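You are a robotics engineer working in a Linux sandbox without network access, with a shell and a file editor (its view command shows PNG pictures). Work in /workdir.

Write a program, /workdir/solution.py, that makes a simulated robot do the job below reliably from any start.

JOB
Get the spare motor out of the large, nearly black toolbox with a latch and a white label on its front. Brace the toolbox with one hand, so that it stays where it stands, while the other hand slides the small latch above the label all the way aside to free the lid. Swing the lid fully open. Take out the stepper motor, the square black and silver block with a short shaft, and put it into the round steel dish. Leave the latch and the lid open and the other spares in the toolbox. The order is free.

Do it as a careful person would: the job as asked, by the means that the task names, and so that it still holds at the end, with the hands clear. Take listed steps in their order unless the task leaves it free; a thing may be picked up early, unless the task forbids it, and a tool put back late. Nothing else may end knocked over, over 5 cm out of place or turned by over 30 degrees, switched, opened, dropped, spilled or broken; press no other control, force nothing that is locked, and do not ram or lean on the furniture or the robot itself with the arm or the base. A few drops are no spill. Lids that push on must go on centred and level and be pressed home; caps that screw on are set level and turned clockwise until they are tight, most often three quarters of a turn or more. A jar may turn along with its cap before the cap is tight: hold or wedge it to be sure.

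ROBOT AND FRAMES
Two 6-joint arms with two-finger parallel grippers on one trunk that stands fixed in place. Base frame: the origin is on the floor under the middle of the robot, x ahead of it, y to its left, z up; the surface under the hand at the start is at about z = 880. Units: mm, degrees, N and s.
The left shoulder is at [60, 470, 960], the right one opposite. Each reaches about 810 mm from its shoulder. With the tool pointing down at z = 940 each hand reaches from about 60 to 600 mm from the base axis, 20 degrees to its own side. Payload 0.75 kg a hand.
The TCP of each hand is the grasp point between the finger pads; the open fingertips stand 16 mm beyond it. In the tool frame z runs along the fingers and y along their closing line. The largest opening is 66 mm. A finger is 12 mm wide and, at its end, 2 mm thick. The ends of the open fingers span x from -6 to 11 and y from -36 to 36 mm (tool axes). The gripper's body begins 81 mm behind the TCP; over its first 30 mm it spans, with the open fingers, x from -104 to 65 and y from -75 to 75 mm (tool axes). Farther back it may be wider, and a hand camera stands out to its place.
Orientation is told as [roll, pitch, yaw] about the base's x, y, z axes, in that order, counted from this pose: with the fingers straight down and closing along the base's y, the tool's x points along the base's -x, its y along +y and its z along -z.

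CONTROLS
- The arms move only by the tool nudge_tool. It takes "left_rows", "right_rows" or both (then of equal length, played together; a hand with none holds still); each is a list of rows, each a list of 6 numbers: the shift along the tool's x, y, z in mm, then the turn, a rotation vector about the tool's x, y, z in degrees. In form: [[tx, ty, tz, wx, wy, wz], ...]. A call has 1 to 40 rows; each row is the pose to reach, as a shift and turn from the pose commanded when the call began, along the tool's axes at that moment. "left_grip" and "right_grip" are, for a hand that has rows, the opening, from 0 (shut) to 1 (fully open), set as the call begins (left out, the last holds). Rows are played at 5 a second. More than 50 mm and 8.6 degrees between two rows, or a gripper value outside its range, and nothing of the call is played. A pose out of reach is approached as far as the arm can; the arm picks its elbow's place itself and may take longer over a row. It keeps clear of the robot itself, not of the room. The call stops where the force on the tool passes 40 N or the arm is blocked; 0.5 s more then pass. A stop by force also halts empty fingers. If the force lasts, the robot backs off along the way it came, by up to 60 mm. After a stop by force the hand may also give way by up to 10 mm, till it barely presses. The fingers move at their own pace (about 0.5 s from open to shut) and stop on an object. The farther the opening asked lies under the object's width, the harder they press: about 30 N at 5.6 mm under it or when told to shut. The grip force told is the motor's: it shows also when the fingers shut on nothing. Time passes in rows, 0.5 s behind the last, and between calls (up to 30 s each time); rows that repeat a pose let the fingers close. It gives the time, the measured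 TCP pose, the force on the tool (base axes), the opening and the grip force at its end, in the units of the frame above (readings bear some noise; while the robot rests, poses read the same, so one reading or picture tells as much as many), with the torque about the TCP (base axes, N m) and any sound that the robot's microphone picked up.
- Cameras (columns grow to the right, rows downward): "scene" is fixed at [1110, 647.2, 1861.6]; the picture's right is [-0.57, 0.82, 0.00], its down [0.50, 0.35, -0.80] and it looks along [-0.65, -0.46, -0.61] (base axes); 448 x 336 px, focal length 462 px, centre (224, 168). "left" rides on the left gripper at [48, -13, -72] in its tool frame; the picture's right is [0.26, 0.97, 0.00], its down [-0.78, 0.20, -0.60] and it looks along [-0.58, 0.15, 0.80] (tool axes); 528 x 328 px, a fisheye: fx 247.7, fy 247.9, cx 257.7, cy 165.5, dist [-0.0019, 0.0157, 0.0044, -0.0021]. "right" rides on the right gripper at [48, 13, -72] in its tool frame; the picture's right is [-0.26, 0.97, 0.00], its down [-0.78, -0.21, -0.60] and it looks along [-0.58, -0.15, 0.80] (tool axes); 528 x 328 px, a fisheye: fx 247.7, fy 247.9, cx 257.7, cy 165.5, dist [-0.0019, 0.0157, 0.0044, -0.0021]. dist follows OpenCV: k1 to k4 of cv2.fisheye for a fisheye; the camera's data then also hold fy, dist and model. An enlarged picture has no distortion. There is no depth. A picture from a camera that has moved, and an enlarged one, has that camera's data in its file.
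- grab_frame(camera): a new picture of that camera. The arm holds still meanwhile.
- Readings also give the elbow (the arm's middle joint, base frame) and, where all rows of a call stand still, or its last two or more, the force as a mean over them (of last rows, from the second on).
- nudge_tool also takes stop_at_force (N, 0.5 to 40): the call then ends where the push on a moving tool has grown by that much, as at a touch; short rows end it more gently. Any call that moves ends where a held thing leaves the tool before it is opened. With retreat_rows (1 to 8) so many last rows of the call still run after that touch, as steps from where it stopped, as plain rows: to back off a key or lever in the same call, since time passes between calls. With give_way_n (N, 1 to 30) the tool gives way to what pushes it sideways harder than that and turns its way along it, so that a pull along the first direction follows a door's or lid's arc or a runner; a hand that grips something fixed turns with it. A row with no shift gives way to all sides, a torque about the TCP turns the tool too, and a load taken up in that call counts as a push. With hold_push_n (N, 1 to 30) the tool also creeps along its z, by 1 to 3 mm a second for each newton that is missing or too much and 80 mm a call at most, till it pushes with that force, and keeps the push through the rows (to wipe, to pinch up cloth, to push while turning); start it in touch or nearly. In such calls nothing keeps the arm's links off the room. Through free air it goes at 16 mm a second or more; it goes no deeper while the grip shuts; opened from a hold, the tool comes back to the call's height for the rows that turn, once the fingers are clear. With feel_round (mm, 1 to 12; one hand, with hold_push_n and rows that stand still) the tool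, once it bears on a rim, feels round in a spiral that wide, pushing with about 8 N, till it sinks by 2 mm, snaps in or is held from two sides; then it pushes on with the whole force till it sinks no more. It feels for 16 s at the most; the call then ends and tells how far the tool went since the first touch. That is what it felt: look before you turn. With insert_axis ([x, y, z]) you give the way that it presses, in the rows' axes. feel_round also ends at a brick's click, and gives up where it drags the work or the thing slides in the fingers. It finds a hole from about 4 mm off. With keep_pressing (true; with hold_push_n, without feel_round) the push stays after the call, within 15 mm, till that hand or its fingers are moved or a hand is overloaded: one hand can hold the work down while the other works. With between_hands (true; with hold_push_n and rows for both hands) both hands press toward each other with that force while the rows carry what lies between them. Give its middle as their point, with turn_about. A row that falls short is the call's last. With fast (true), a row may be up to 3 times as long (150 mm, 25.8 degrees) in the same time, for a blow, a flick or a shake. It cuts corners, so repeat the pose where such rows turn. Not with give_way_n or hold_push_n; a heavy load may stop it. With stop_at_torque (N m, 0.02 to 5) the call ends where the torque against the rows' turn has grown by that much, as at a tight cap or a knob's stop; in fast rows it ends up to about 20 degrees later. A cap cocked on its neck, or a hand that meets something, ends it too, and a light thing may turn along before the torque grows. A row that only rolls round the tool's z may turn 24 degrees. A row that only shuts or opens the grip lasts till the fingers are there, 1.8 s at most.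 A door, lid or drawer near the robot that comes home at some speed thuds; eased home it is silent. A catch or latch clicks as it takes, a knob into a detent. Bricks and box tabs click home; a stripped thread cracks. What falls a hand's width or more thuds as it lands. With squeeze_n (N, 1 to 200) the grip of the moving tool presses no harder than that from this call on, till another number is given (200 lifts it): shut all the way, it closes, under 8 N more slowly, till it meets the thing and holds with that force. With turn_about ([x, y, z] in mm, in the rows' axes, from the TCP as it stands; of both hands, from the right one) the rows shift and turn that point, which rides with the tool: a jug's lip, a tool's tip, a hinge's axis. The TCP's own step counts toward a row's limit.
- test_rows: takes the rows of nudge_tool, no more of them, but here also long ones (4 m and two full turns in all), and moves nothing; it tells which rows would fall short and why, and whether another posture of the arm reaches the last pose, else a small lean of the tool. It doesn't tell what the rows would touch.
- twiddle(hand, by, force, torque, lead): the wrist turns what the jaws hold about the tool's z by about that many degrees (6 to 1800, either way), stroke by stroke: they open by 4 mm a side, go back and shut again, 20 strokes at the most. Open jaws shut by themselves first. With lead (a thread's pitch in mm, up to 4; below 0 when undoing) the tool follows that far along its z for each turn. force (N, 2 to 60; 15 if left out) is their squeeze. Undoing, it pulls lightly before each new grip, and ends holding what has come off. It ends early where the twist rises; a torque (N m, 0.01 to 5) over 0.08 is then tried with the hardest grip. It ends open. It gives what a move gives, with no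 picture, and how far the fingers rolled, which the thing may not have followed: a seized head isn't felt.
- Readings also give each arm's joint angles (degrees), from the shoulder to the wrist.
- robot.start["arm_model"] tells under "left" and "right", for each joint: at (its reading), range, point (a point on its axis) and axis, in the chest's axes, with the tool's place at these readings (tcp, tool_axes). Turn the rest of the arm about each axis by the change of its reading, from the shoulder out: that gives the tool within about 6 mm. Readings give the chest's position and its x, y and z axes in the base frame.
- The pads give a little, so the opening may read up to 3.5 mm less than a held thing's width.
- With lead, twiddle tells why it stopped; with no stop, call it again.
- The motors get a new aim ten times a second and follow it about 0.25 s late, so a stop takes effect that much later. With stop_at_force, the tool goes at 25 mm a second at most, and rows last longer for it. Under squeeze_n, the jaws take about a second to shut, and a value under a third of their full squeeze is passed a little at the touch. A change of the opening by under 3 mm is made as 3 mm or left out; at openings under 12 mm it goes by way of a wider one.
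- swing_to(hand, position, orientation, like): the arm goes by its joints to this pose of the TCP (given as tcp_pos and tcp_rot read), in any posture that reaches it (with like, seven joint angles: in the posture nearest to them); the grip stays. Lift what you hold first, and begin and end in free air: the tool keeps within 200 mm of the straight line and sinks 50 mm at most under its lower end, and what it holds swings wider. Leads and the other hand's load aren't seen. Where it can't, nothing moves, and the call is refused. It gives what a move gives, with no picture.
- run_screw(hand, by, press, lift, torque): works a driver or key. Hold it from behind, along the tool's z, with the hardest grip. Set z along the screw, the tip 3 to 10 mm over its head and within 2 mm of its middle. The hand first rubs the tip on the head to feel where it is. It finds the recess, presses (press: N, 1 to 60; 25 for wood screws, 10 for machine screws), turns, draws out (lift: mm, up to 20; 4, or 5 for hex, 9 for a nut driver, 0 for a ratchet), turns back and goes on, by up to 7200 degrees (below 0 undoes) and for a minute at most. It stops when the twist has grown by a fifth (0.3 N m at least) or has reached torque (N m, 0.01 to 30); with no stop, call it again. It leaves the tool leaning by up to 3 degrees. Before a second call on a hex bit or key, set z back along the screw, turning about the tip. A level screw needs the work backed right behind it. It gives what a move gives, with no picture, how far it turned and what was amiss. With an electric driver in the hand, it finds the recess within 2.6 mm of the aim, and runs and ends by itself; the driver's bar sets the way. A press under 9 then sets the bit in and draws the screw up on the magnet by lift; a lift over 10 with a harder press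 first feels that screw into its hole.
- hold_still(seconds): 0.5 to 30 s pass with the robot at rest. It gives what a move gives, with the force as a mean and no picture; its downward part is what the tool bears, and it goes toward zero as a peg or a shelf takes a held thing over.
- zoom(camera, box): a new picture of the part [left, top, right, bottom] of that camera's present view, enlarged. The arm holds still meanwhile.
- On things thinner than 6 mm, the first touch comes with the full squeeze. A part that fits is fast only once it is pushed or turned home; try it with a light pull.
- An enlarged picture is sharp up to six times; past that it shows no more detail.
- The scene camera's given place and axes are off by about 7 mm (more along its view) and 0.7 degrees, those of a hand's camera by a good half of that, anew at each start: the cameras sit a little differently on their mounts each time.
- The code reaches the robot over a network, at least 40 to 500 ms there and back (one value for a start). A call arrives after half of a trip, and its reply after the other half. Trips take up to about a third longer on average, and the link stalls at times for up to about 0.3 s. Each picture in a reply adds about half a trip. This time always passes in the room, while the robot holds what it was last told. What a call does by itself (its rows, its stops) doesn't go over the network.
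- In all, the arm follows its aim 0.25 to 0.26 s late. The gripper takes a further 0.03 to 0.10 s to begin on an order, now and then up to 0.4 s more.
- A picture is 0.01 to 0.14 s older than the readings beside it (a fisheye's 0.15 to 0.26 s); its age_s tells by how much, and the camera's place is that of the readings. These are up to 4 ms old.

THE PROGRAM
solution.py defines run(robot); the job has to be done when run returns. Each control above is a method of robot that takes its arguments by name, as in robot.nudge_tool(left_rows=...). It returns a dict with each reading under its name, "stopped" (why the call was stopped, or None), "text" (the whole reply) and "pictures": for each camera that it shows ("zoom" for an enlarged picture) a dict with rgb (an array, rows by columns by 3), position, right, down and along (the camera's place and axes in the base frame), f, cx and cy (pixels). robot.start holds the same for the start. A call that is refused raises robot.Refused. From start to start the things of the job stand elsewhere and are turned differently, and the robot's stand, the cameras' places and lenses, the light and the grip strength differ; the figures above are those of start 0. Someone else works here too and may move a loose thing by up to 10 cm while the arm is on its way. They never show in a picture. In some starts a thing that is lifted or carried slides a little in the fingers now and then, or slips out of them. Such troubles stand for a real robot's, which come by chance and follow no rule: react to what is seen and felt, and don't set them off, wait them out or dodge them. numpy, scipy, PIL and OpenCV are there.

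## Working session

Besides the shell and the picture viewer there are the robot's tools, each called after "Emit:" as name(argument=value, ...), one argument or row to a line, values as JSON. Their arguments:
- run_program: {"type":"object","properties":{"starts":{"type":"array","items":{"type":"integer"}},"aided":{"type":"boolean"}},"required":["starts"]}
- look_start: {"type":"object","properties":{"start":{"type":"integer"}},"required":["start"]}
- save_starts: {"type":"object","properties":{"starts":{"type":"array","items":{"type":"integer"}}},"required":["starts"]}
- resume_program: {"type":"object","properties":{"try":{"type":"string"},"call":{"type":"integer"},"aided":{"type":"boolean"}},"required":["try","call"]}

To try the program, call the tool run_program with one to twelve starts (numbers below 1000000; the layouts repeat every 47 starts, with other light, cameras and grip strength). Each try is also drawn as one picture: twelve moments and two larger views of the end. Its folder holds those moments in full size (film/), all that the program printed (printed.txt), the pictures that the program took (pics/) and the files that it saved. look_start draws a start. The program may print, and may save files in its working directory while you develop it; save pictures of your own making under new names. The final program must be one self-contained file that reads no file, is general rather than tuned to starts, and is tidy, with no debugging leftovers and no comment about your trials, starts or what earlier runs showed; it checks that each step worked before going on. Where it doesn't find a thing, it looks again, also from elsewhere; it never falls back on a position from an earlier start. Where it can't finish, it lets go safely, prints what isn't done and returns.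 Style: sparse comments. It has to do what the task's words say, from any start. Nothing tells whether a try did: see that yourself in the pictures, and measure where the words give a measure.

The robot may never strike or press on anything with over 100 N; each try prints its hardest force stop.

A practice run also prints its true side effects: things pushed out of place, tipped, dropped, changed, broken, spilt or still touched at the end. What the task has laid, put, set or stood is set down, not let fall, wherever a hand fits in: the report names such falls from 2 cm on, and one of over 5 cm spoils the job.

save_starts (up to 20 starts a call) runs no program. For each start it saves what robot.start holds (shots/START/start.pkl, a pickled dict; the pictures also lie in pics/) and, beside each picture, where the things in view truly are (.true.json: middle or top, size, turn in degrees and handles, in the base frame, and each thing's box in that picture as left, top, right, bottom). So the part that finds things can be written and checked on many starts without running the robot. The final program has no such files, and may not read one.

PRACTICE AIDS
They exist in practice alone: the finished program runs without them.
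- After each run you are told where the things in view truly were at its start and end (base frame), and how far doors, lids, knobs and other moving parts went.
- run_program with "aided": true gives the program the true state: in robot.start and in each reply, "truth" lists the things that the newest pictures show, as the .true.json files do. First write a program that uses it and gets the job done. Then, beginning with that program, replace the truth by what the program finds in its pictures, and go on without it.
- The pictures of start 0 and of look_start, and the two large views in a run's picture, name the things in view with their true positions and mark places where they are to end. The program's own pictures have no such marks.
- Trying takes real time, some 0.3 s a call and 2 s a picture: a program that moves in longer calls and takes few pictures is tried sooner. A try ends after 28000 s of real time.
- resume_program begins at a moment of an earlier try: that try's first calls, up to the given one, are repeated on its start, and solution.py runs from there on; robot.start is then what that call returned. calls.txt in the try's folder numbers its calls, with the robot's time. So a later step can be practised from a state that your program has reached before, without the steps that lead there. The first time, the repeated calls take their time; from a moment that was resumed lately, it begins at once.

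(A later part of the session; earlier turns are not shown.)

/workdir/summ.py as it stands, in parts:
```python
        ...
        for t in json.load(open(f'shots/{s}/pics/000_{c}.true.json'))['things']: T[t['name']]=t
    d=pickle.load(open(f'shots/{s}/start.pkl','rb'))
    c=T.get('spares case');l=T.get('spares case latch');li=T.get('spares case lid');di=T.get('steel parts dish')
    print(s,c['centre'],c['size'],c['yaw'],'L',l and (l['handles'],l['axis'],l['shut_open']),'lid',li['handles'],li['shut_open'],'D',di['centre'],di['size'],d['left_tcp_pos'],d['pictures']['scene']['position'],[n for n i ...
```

```bash
cd /workdir; cat > mont.py <<'E'
import sys,pickle,numpy as np,cv2
def mont(ims,cols,out):
    h=max(i.shape[0] for i in ims);w=max(i.shape[1] for i in ims)
    rows=(len(ims)+cols-1)//cols
    M=np.zeros((rows*h,cols*w,3),np.uint8)
    for k,i in enumerate(ims):
        M[k//cols*h:k//cols*h+i.shape[0],k%cols*w:k%cols*w+i.shape[1]]=i
    cv2.imwrite(out,M[...,::-1])
if __name__=='__main__':
    cam=sys.argv[1];ims=[]
    for s in sys.argv[3:]:
        d=pickle.load(open(f'shots/{s}/start.pkl','rb'))
        im=d['pictures'][cam]['rgb'].copy();cv2.putText(im,s,(5,20),0,0.7,(255,0,0),2);ims.append(im)
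    mont(ims,4,sys.argv[2])
E
mkdir -p v; python3 mont.py scene v/a.png 1 2 3 4 5 7 20 21 25 27 34 35 38 39 40 43
python3 -c "
import pickle
for s in [27,35,39,40,41,42]:
    d=pickle.load(open(f'shots/{s}/start.pkl','rb')); print(s,d['text'])
"
```

```text
27 time_s: 0.0
left_tcp_pos: [284.4, 212.0, 1213.6]
left_tcp_rot: [0.4, 0.3, 0.0]
left_ft_force: [0.3, 0.1, -0.1]
left_ft_torque: [0.02, 0.03, -0.04]
left_width: 65.9
left_gripper_force: 0.0
left_joint angles: [49.0, 6.0, 0.0, 51.5, 0.0, 123.0, 49.0]
left_elbow: [118.9, 402.2, 1252.0]
right_tcp_pos: [300.6, -470.0, 1158.3]
right_tcp_rot: [0.0, 0.4, 0.1]
right_ft_force: [0.2, 0.0, 0.2]
right_ft_torque: [0.02, 0.06, 0.03]
right_width: 65.9
right_gripper_force: 0.0
right_joint angles: [-0.1, -19.2, 0.0, 90.8, 0.0, 108.9, -0.2]
right_elbow: [16.9, -470.0, 1263.1]
chest position: [-0.0, -0.1, 960.1]
chest axes: [[1.0, 0.0, 0.0], [0.0, 1.0, 0.0], [0.0, 0.0, 1.0]]
35 time_s: 0.0
left_tcp_pos: [246.6, 153.6, 1211.8]
left_tcp_rot: [0.6, 0.3, 0.0]
left_ft_force: [-1.0, 1.2, -0.1]
left_ft_torque: [-0.05, 0.0, 0.0]
left_width: 66.0
left_gripper_force: 0.1
left_joint angles: [59.5, 12.6, 0.0, 42.5, 0.0, 125.5, 59.4]
left_elbow: [122.9, 364.2, 1239.9]
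right_tcp_pos: [300.4, -470.1, 1157.9]
right_tcp_rot: [-0.1, 0.4, -0.2]
right_ft_force: [-0.5, -0.7, 0.3]
right_ft_torque: [0.01, -0.05, -0.07]
right_width: 66.0
right_gripper_force: 0.0
right_joint angles: [0.0, -19.2, 0.0, 90.8, -0.1, 108.9, 0.1]
right_elbow: [16.8, -470.1, 1263.0]
chest position: [-0.1, -0.0, 960.0]
chest axes: [[1.0, 0.0, 0.0], [0.0, 1.0, 0.0], [0.0, 0.0, 1.0]]
39 time_s: 0.0
left_tcp_pos: [277.0, 221.6, 1213.1]
left_tcp_rot: [0.4, 0.4, 0.0]
left_ft_force: [0.0, 0.1, -0.8]
left_ft_torque: [0.0, -0.03, -0.01]
left_width: 66.0
left_gripper_force: 0.0
left_joint angles: [48.9, 3.1, 0.0, 55.4, 0.0, 122.0, 48.8]
left_elbow: [110.0, 413.1, 1256.1]
right_tcp_pos: [300.3, -469.7, 1158.4]
right_tcp_rot: [0.1, 0.4, -0.1]
right_ft_force: [-0.6, 0.2, -0.4]
right_ft_torque: [0.0, -0.01, 0.0]
right_width: 66.0
right_gripper_force: 0.1
right_joint angles: [0.0, -19.3, 0.0, 90.7, 0.1, 108.9, 0.1]
right_elbow: [17.1, -470.1, 1263.0]
chest position: [0.1, 0.0, 960.2]
chest axes: [[1.0, 0.0, 0.0], [0.0, 1.0, 0.0], [0.0, 0.0, 1.0]]
40 time_s: 0.0
left_tcp_pos: [297.3, 193.5, 1212.8]
left_tcp_rot: [0.5, 0.4, 0.0]
left_ft_force: [-0.4, 0.9, -0.9]
left_ft_torque: [-0.1, -0.03, -0.03]
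left_width: 65.9
left_gripper_force: 0.0
left_joint angles: [49.4, 11.9, 0.0, 43.2, 0.0, 125.5, 49.3]
left_elbow: [138.0, 378.8, 1241.0]
right_tcp_pos: [300.6, -470.0, 1158.4]
right_tcp_rot: [0.0, 0.3, -0.2]
right_ft_force: [0.0, 0.1, 0.9]
right_ft_torque: [0.02, 0.02, 0.04]
right_width: 65.9
right_gripper_force: 0.1
right_joint angles: [0.0, -19.2, 0.0, 90.7, 0.0, 108.9, 0.1]
right_elbow: [16.9, -470.1, 1262.9]
chest position: [-0.1, -0.1, 959.8]
chest axes: [[1.0, 0.0, 0.0], [0.0, 1.0, 0.0], [0.0, 0.0, 1.0]]
41 time_s: 0.0
left_tcp_pos: [291.2, 202.3, 1213.6]
left_tcp_rot: [0.4, 0.3, -0.1]
left_ft_force: [0.7, 0.4, 0.1]
left_ft_torque: [0.01, 0.0, 0.01]
left_width: 66.0
left_gripper_force: 0.1
left_joint angles: [49.2, 8.9, 0.0, 47.5, 0.0, 124.1, 49.1]
left_elbow: [128.9, 390.0, 1247.0]
right_tcp_pos: [300.6, -469.9, 1158.8]
right_tcp_rot: [0.1, 0.3, 0.1]
right_ft_force: [0.3, 0.7, 0.1]
right_ft_torque: [0.02, -0.01, 0.02]
right_width: 66.0
right_gripper_force: 0.0
right_joint angles: [-0.1, -19.3, 0.0, 90.7, 0.1, 108.9, -0.2]
right_elbow: [17.2, -470.0, 1263.0]
chest position: [0.1, 0.1, 959.9]
chest axes: [[1.0, 0.0, 0.0], [0.0, 1.0, 0.0], [0.0, 0.0, 1.0]]
42 time_s: 0.0
left_tcp_pos: [246.5, 153.9, 1213.0]
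left_tcp_rot: [0.3, 0.1, 0.0]
left_ft_force: [-0.6, 0.3, -1.1]
left_ft_torque: [0.02, -0.01, 0.01]
left_width: 66.1
left_gripper_force: 0.1
left_joint angles: [59.5, 12.4, 0.0, 42.4, 0.0, 125.5, 59.4]
left_elbow: [122.0, 363.9, 1240.0]
right_tcp_pos: [300.9, -470.5, 1158.1]
right_tcp_rot: [-0.1, 0.4, 0.1]
right_ft_force: [0.0, 0.6, 0.2]
right_ft_torque: [0.01, -0.03, 0.03]
right_width: 66.1
right_gripper_force: 0.0
right_joint angles: [-0.1, -19.2, 0.0, 90.7, -0.1, 108.9, -0.2]
right_elbow: [18.2, -469.9, 1263.0]
chest position: [0.1, 0.0, 959.9]
chest axes: [[1.0, 0.0, 0.0], [0.0, 1.0, 0.0], [0.0, 0.0, 1.0]]
```

View /workdir/v/a.png

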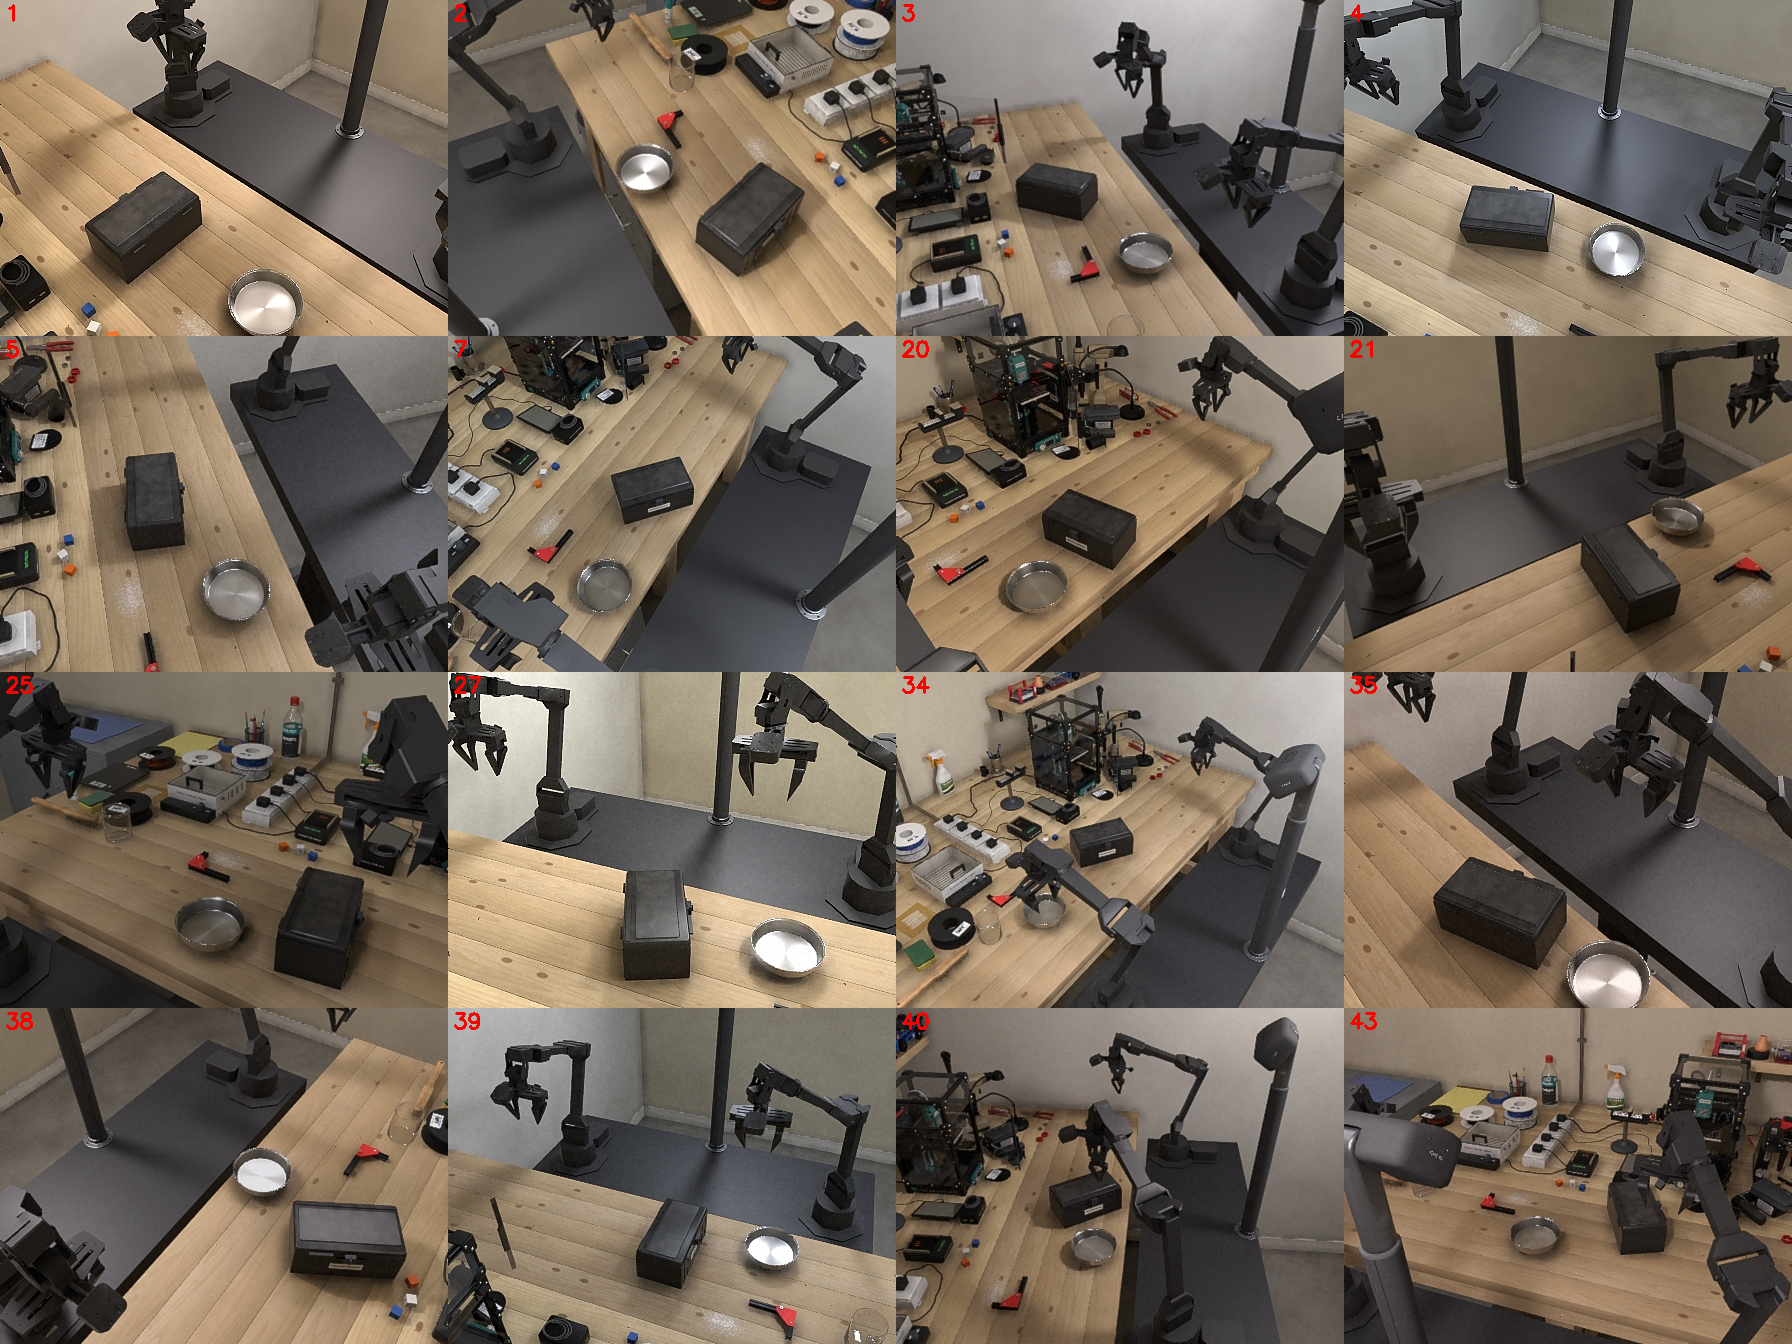

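```bash
cd /workdir; cat > lib0.py <<'E'
import numpy as np, cv2, math
from scipy.spatial.transform import Rotation as Rot, Slerp
R0 = np.diag([-1.0, 1.0, -1.0])
def rpy2R(r): return Rot.from_euler('xyz', r, degrees=True).as_matrix() @ R0
def R2rpy(R): return Rot.from_matrix(R @ R0.T).as_euler('xyz', degrees=True)
def unit(v):
    v=np.asarray(v,float); return v/np.linalg.norm(v)
def frame(z, y):
    z=unit(z); y=unit(np.asarray(y,float)-np.dot(y,z)*z); return np.column_stack([np.cross(y,z),y,z])
class Bot:
    def __init__(s, robot):
        s.r=robot; s.last=robot.start
        s.cmd={h:(np.array(s.last[h+'_tcp_pos'],float), rpy2R(s.last[h+'_tcp_rot'])) for h in('left','right')}
    def pose(s,h): return np.array(s.last[h+'_tcp_pos'],float), rpy2R(s.last[h+'_tcp_rot'])
    def rows(s,h,p,R,step=30,astep=7,hold=1):
        p0,Ra=s.cmd[h]
        d=Ra.T@(np.asarray(p,float)-p0); w=Rot.from_matrix(Ra.T@R).as_rotvec(degrees=True)
        n=max(1,int(math.ceil(max(np.linalg.norm(d)/step,np.linalg.norm(w)/astep))))
        return [list(map(float,np.r_[d,w]*min(1,k/n))) for k in range(1,n+1+hold)]
    def move(s,h,p,R=None,grip=None,step=30,astep=7,hold=1,**kw):
        if R is None: R=s.cmd[h][1]
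        a={h+'_rows':s.rows(h,p,R,step,astep,hold)}
        if grip is not None: a[h+'_grip']=grip
        s.last=s.r.nudge_tool(**a,**kw); s.cmd[h]=(np.asarray(p,float),R)
        return s.last
E
cat > ex1.py <<'E'
def run(robot):
    b=Bot(robot)
    T={t['name']:t for t in robot.start['truth']} if isinstance(robot.start['truth'],list) else robot.start['truth']
    print(robot.start['truth'])
    c=T['spares case']; C=np.array(c['centre']); a=np.radians(c['yaw'])
    ex=np.array([np.cos(a),np.sin(a),0]); ey=np.array([-np.sin(a),np.cos(a),0]); ez=np.array([0,0,1.])
    p=robot.start['pictures']['scene']
    def px(P):
        d=P-p['position']; z=d@p['along']; return p['cx']+p['f']*d@p['right']/z, p['cy']+p['f']*d@p['down']/z
    u,v=px(C+[0,0,10]); print(robot.zoom(camera='scene',box=[u-70,v-52,u+70,v+52])['text'])
    u,v=px(C-70*ey+[0,0,40]); robot.zoom(camera='scene',box=[u-37,v-28,u+37,v+28])
    h='right'
    R=frame(-ez,-ex)
    r=b.move(h,C-150*ey+150*ez,R); print(r['text']); print(r.keys(), r['pictures'].keys())
    robot.grab_frame(camera=h)
    robot.zoom(camera=h,box=[170,80,370,230])
    r=b.move(h,C-130*ey+60*ez,R); print(r['text'])
    robot.zoom(camera=h,box=[140,60,400,260])
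    robot.zoom(camera=h,box=[140,60,400,260])
    u,v=px(C-130*ey+110*ez); robot.zoom(camera='scene',box=[u-70,v-52,u+70,v+52])
    r=b.move(h,C-130*ey+60*ez,R,grip=0,hold=5); print(r['text'])
    u,v=px(C-130*ey+110*ez); robot.zoom(camera='scene',box=[u-70,v-52,u+70,v+52])
    r=b.move(h,C-130*ey+60*ez-60*ex,R,grip=1); print(r['text'])
    robot.zoom(camera=h,box=[140,60,400,260])
    r=b.move(h,C-90*ey+100*ez-30*ex,R,grip=1); print(r['text'])
    robot.zoom(camera=h,box=[140,60,400,260])
E
cat lib0.py ex1.py > solution.py
```

```text
(no output)
```

Emit:
run_program(
  starts=[47],
  aided=true,
)

```text
start 47: the program ran to its end; ended at 11 s after 15 calls; force stops 0; side effects: none; picture: runs/004_start47/film.png
truly, at the start (base frame, mm): spares case middle [454.0, -78.0, 924.0], turned -74.0 degrees; spares case latch middle [386.0, -98.0, 965.0], slid to 0.0 (shut 0.0, open 26.0); spares case lid middle [456.0, -77.0, 977.0], turned to -0.0 degrees (shut 0.0, open 96.0); steel parts dish middle [320.0, 214.0, 901.0], turned -56.0 degrees; glass wash jar middle [540.0, 520.0, 925.0], turned -90.0 degrees; frame corner middle [551.0, 289.0, 889.0], turned -90.0 degrees; wire brush middle [540.0, 740.0, 900.0], turned -87.0 degrees
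truly, at the end (base frame, mm): spares case middle [454.0, -78.0, 924.0], turned -74.0 degrees; spares case latch middle [386.0, -98.0, 965.0], slid to 0.0 (shut 0.0, open 26.0); spares case lid middle [456.0, -77.0, 977.0], turned to -0.0 degrees (shut 0.0, open 96.0); steel parts dish middle [320.0, 214.0, 901.0], turned -56.0 degrees; glass wash jar middle [540.0, 520.0, 925.0], turned -90.0 degrees; frame corner middle [551.0, 289.0, 889.0], turned -90.0 degrees; blue test cube middle [722.0, -2.0, 890.0], turned -90.0 degrees; white test cube middle [738.0, 40.0, 890.0], turned -65.0 degrees; wire brush middle [540.0, 740.0, 900.0], turned -87.0 degrees; orange test cube middle [725.0, 85.0, 890.0], turned -40.0 degrees; braided cable middle [784.0, -167.0, 931.0]; power bank middle [782.0, -152.0, 904.0], turned -90.0 degrees
truly, parts that move: spares case latch slides from 0 (shut) to 26 (open) mm: 0 at the start, 0 to 0 on the way, 0 at the end; spares case lid turns from 0 (shut) to 96 (open) degrees: -0 at the start, -0 to -0 on the way, -0 at the end; frame corner screw turns from 0 (shut) to 1440 (open) degrees: -0 at the start, -0 to -0 on the way, -0 at the end
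, 79.7, -0.5, 82.4, 37.1]
right_elbow: [150.0, -349.9, 1227.1]
right joints allow a turn about the tool's z of: [130.0, -210.0]
chest position: [0.1, 0.1, 960.0]
chest axes: [[1.0, 0.0, 0.0], [0.0, 1.0, 0.0], [0.0, 0.0, 1.0]]
time_s: 7.9
left_tcp_pos: [300.3, 470.3, 1157.9]
left_tcp_rot: [0.2, 0.5, 0.1]
left_ft_force: [0.4, 0.2, 0.5]
left_mean force: [0.32, -0.21, 0.42]
left_ft_torque: [-0.05, -0.01, -0.03]
left_width: 65.9
left_gripper_force: 0.0
left_joint angles: [0.1, -19.2, 0.0, 90.8, -0.2, 108.9, 0.1]
left_elbow: [17.0, 469.9, 1263.0]
right_tcp_pos: [330.0, -114.0, 985.8]
right_tcp_rot: [-0.4, -0.3, 16.0]
right_ft_force: [-0.3, 0.3, 5.1]
right_mean force: [-0.56, 0.21, 4.96]
right_ft_torque: [-0.34, 0.25, -0.02]
right_width: 0.0
right_gripper_force: 24.0
right_joint angles: [53.0, 18.1, 0.0, 79.8, -0.5, 82.1, 37.1]
right_elbow: [150.0, -349.9, 1227.1]
right joints allow a turn about the tool's z of: [130.0, -210.0]
chest position: [0.1, 0.1, 960.0]
chest axes: [[1.0, 0.0, 0.0], [0.0, 1.0, 0.0], [0.0, 0.0, 1.0]]
time_s: 9.2
left_tcp_pos: [300.3, 470.3, 1157.8]
left_tcp_rot: [0.2, 0.5, 0.1]
left_ft_force: [1.2, -0.5, 0.4]
left_ft_torque: [-0.02, 0.0, -0.03]
left_width: 65.9
left_gripper_force: 0.0
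left_joint angles: [0.1, -19.2, 0.0, 90.8, -0.2, 108.9, 0.1]
left_elbow: [17.0, 469.9, 1263.0]
right_tcp_pos: [312.9, -56.4, 982.0]
right_tcp_rot: [-0.7, 0.0, 15.9]
right_ft_force: [-10.0, -18.0, -5.1]
right_ft_torque: [0.35, -0.19, 0.03]
right_width: 65.5
right_gripper_force: 0.1
right_joint angles: [58.8, 26.5, 0.0, 67.4, -0.5, 86.7, 42.9]
right_elbow: [157.1, -310.0, 1202.0]
right joints allow a turn about the tool's z of: [130.0, -210.0]
chest position: [0.1, 0.1, 960.0]
chest axes: [[1.0, 0.0, 0.0], [0.0, 1.0, 0.0], [0.0, 0.0, 1.0]]
time_s: 10.8
left_tcp_pos: [300.3, 470.3, 1157.8]
left_tcp_rot: [0.2, 0.5, 0.1]
left_ft_force: [0.1, 0.7, 1.3]
left_ft_torque: [-0.04, -0.01, 0.01]
left_width: 65.9
left_gripper_force: 0.0
left_joint angles: [0.1, -19.2, 0.0, 90.8, -0.2, 108.9, 0.1]
left_elbow: [17.0, 469.9, 1263.0]
right_tcp_pos: [356.0, -75.2, 1021.0]
right_tcp_rot: [-0.7, 0.1, 15.8]
right_ft_force: [-14.1, -18.8, -8.1]
right_ft_torque: [0.32, -0.28, -0.03]
right_width: 65.5
right_gripper_force: 0.0
right_joint angles: [53.3, 28.8, 0.0, 56.1, -0.5, 95.6, 37.4]
right_elbow: [176.9, -312.2, 1194.0]
right joints allow a turn about the tool's z of: [130.0, -210.0]
chest position: [0.1, 0.1, 960.0]
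chest axes: [[1.0, 0.0, 0.0], [0.0, 1.0, 0.0], [0.0, 0.0, 1.0]]
```

```bash
cd /workdir; ls -R runs/004_start47; cat runs/004_start47/calls.txt; head -c 3500 runs/004_start47/printed.txt
```

```text
runs/004_start47:
calls.txt
film
film.png
pics
printed.txt
solution.py

runs/004_start47/film:
00_0s.png
01_0s.png
02_5s.png
03_5s.png
04_5s.png
05_5s.png
06_11s.png
07_11s.png
08_11s.png
09_11s.png
10_11s.png
11_11s.png

runs/004_start47/pics:
000_left.json
000_left.png
000_right.json
000_right.png
000_scene.json
000_scene.png
001_zoom.json
001_zoom.png
002_zoom.json
002_zoom.png
004_right.json
004_right.png
005_zoom.json
005_zoom.png
008_zoom.json
008_zoom.png
009_zoom.json
009_zoom.png
010_zoom.json
010_zoom.png
012_zoom.json
012_zoom.png
014_zoom.json
014_zoom.png
017_zoom.json
017_zoom.png
1 0.1 s zoom
2 0.2 s zoom
3 3.6 s nudge_tool
4 3.7 s grab_frame
5 3.8 s zoom
6 5.4 s nudge_tool
7 5.5 s zoom
8 5.6 s zoom
9 5.7 s zoom
10 7.9 s nudge_tool
11 8.0 s zoom
12 9.2 s nudge_tool
13 9.3 s zoom
14 10.8 s nudge_tool
15 10.8 s zoom
[{'name': 'spares case', 'centre': [454.0, -78.0, 924.0], 'size': [230.0, 134.0, 88.0], 'yaw': -74.0, 'tilt': 0, 'foot_top_z': [880.0, 968.0]}, {'name': 'spares case latch', 'centre': [386.0, -98.0, 965.0], 'handles': [[381.0, -100.0, 965.0]], 'moves': 'slides', 'axis': [0.28, -0.96, 0.0], 'now': 0.0, 'shut_open': [0.0, 26.0]}, {'name': 'spares case lid', 'centre': [456.0, -77.0, 977.0], 'handles': [[372.0, -40.0, 974.0]], 'moves': 'turns', 'axis': [-0.28, 0.96, 0.0], 'pivot': [521.0, -59.0, 968.0], 'now': -0.0, 'shut_open': [0.0, 96.0]}, {'name': 'steel parts dish', 'centre': [320.0, 214.0, 901.0], 'size': [150.0, 146.0, 42.0], 'yaw': -56.0, 'tilt': 0, 'foot_top_z': [880.0, 922.0]}, {'name': 'glass wash jar', 'centre': [540.0, 520.0, 925.0], 'size':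 [78.0, 78.0, 90.0], 'yaw': -90.0, 'tilt': 0, 'foot_top_z': [880.0, 970.0]}, {'name': 'frame corner', 'centre': [551.0, 289.0, 889.0], 'size': [120.0, 78.0, 19.0], 'yaw': -90.0, 'tilt': 0, 'foot_top_z': [880.0, 899.0]}, {'name': 'wire brush', 'centre': [540.0, 740.0, 900.0], 'size': [266.0, 30.0, 40.0], 'yaw': -87.0, 'tilt': 0, 'foot_top_z': [880.0, 920.0], 'handles': [[536.0, 816.0, 913.0]]}]
3.20 times; it has an f, cx and cy of its own
time_s: 3.6
left_tcp_pos: [300.4, 470.2, 1157.9]
left_tcp_rot: [0.2, 0.4, 0.1]
left_ft_force: [1.5, 0.1, 1.2]
left_ft_torque: [-0.07, 0.0, -0.02]
left_width: 65.9
left_gripper_force: 0.2
left_joint angles: [0.1, -19.2, 0.0, 90.8, -0.2, 108.9, 0.1]
left_elbow: [17.0, 469.9, 1263.0]
right_tcp_pos: [309.6, -120.1, 1072.6]
right_tcp_rot: [-0.6, -0.1, 15.9]
right_ft_force: [-9.6, -15.1, -8.7]
right_ft_torque: [0.36, -0.25, 0.03]
right_width: 65.9
right_gripper_force: 0.0
right_joint angles: [54.7, 14.6, 0.0, 68.2, -0.5, 97.5, 38.7]
right_elbow: [136.9, -361.1, 1234.9]
right joints allow a turn about the tool's z of: [130.0, -210.0]
chest position: [0.1, 0.1, 960.0]
chest axes: [[1.0, 0.0, 0.0], [0.0, 1.0, 0.0], [0.0, 0.0, 1.0]]
dict_keys(['stopped', 'text', 'time_s', 'left_tcp_pos', 'left_tcp_rot', 'left_ft_force', 'left_ft_torque', 'left_width', 'left_gripper_force', 'left_joint angles', 'left_elbow', 'right_tcp_pos', 'right_tcp_rot', 'right_ft_force', 'right_ft_torque', 'right_width', 'right_gripper_force', 'right_joint angles', 'right_elbow', "right joints allow a turn about the tool's z of", 'chest position', 'chest axes', 'truth', 'pictures']) dict_keys([])
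time_s: 5.4
left_tcp_pos: [300.4, 470.2, 1157.9]
left_tcp_rot: [0.2, 0.5, 0.1]
left_ft_force: [1.2, 0.6, 1.0]
left_ft_torque: [-0.05, 0.0, -0.01]
left_width: 65.9
left_gripper_force: 0.1
left_joint angles: [0.1, -19.2, 0.0, 90.8, -0.2, 108.9, 0.1]
left_elbow: [17.0, 469.9, 1263.0]
right_tcp_pos: [329.5, -114.1, 986.7]
right_tcp_rot: [-0.4, -0.3, 16.0]
right_ft_force: [0.8, 0.6, 6.1]
right_ft_torque: [-0.34, 0.27, -0.05]
right_width: 65.9
right_gripper_force: 0.1
right_joint angles: [53.1, 18.0, 0.0, 79.7, -0.5, 82.4, 37.1]
right_elbow: [150.0, -349.9, 1227.1]
right joints allow a turn about the tool's z of: [130.0, -210.0]
chest position: [0.1, 0.1, 960.0]
chest axes: [[1.0, 0.0, 0.0], [0.0, 1.0, 0.0], [0.0, 0.0, 1.0]]
time_s: 7.9
left_tcp_pos: [300.3, 470.3, 1157.9]
left_tcp_rot: [0.2, 0.5, 0.1]
left_ft_force: [0.4, 0.2, 0.5]
left_mean force: [0.32, -0.21, 0.42]
left_ft_torque: [-0.05, -0.01, -0.03]
left_width: 65.9
left_gripper_force: 0.0
left_joint angles: [0.1, -19.2, 0.0, 90.8, -0.2, 108.9, 0.1]
left_elbow: [17.0, 469.9, 1263.0]
right_tcp_pos: [330.0, -114.0, 985.8]
right_tcp_rot: [-0.4, -0.3, 16.0]
```

View /workdir/runs/004_start47/film.png

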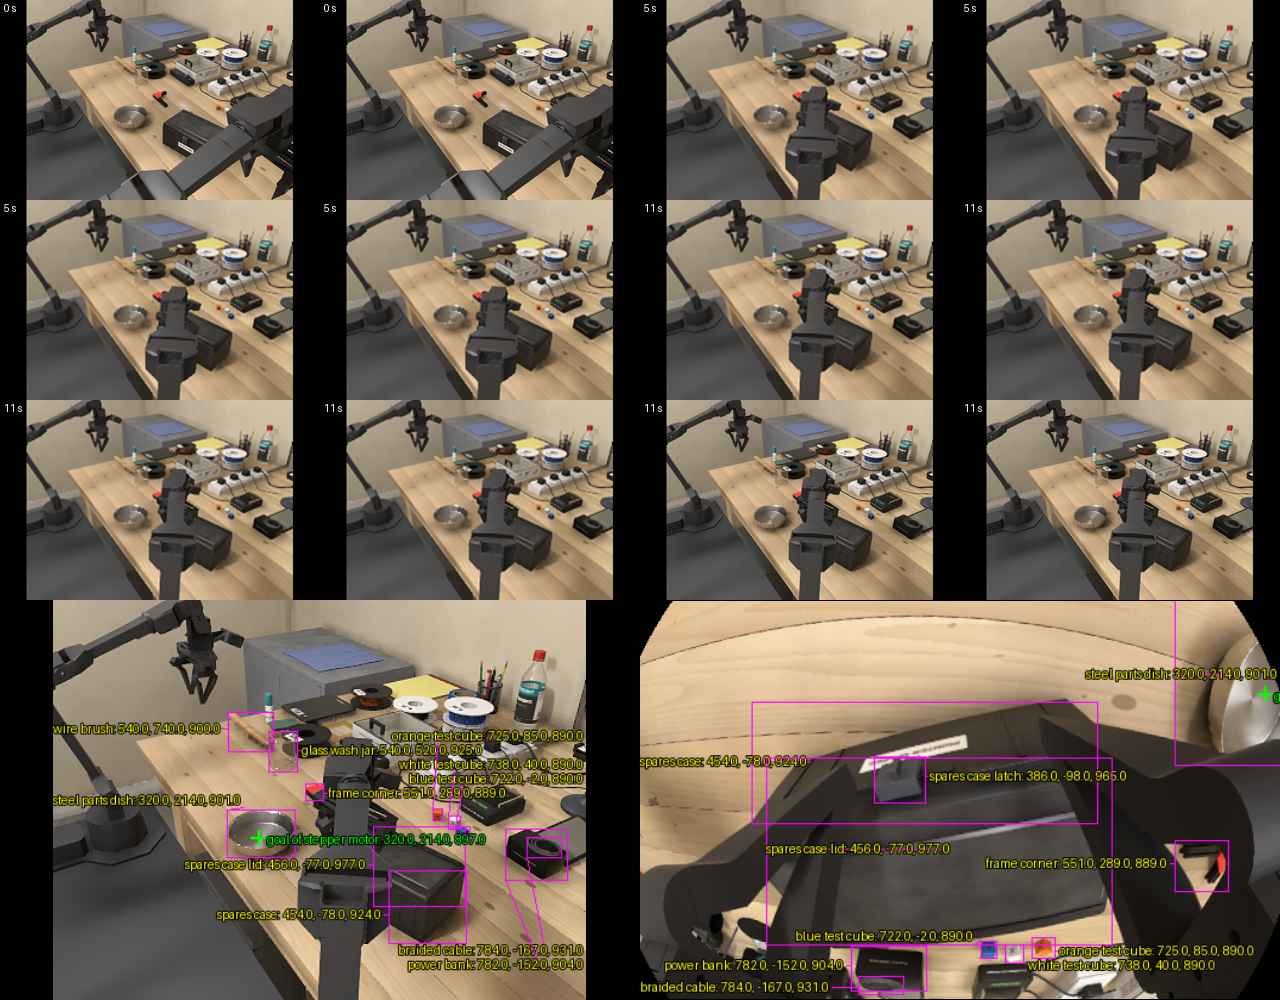

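```bash
cd /workdir; cat > mp.py <<'E'
import sys,cv2,numpy as np
from mont import mont
# mp.py out cols [r] files
out=sys.argv[1];cols=int(sys.argv[2]);ims=[]
opt=sys.argv[3]
for f in sys.argv[4:]:
    im=cv2.imread(f)[...,::-1].copy()
    if 'r' in opt: im=im[::-1,::-1].copy()
    if 'g' in opt: im=(255*(im/255.)**0.55).astype(np.uint8)
    if '2' in opt: im=cv2.resize(im,None,fx=2,fy=2,interpolation=cv2.INTER_CUBIC)
    cv2.putText(im,'/'.join(f.split('/')[1::2])[-28:],(5,14),0,0.45,(255,0,0),1);ims.append(im)
mont(ims,cols,out)
E
python3 mp.py v/a.png 3 rg runs/004_start47/pics/00[4589]*.png runs/004_start47/pics/01*.png; cat runs/004_start47/pics/005_zoom.json; python3 -c "
import cv2;print(cv2.imread('runs/004_start47/pics/005_zoom.png').shape)"
```

```text
{"position": [259.7, -120.4, 1144.1], "right": [-0.0195, 0.9998, -0.0116], "down": [0.8002, 0.0225, 0.5993], "along": [0.5994, 0.0024, -0.8005], "f": 590.3, "cx": 227.5, "cy": 293.5, "age_s": 0.221}(528, 528, 3)
```

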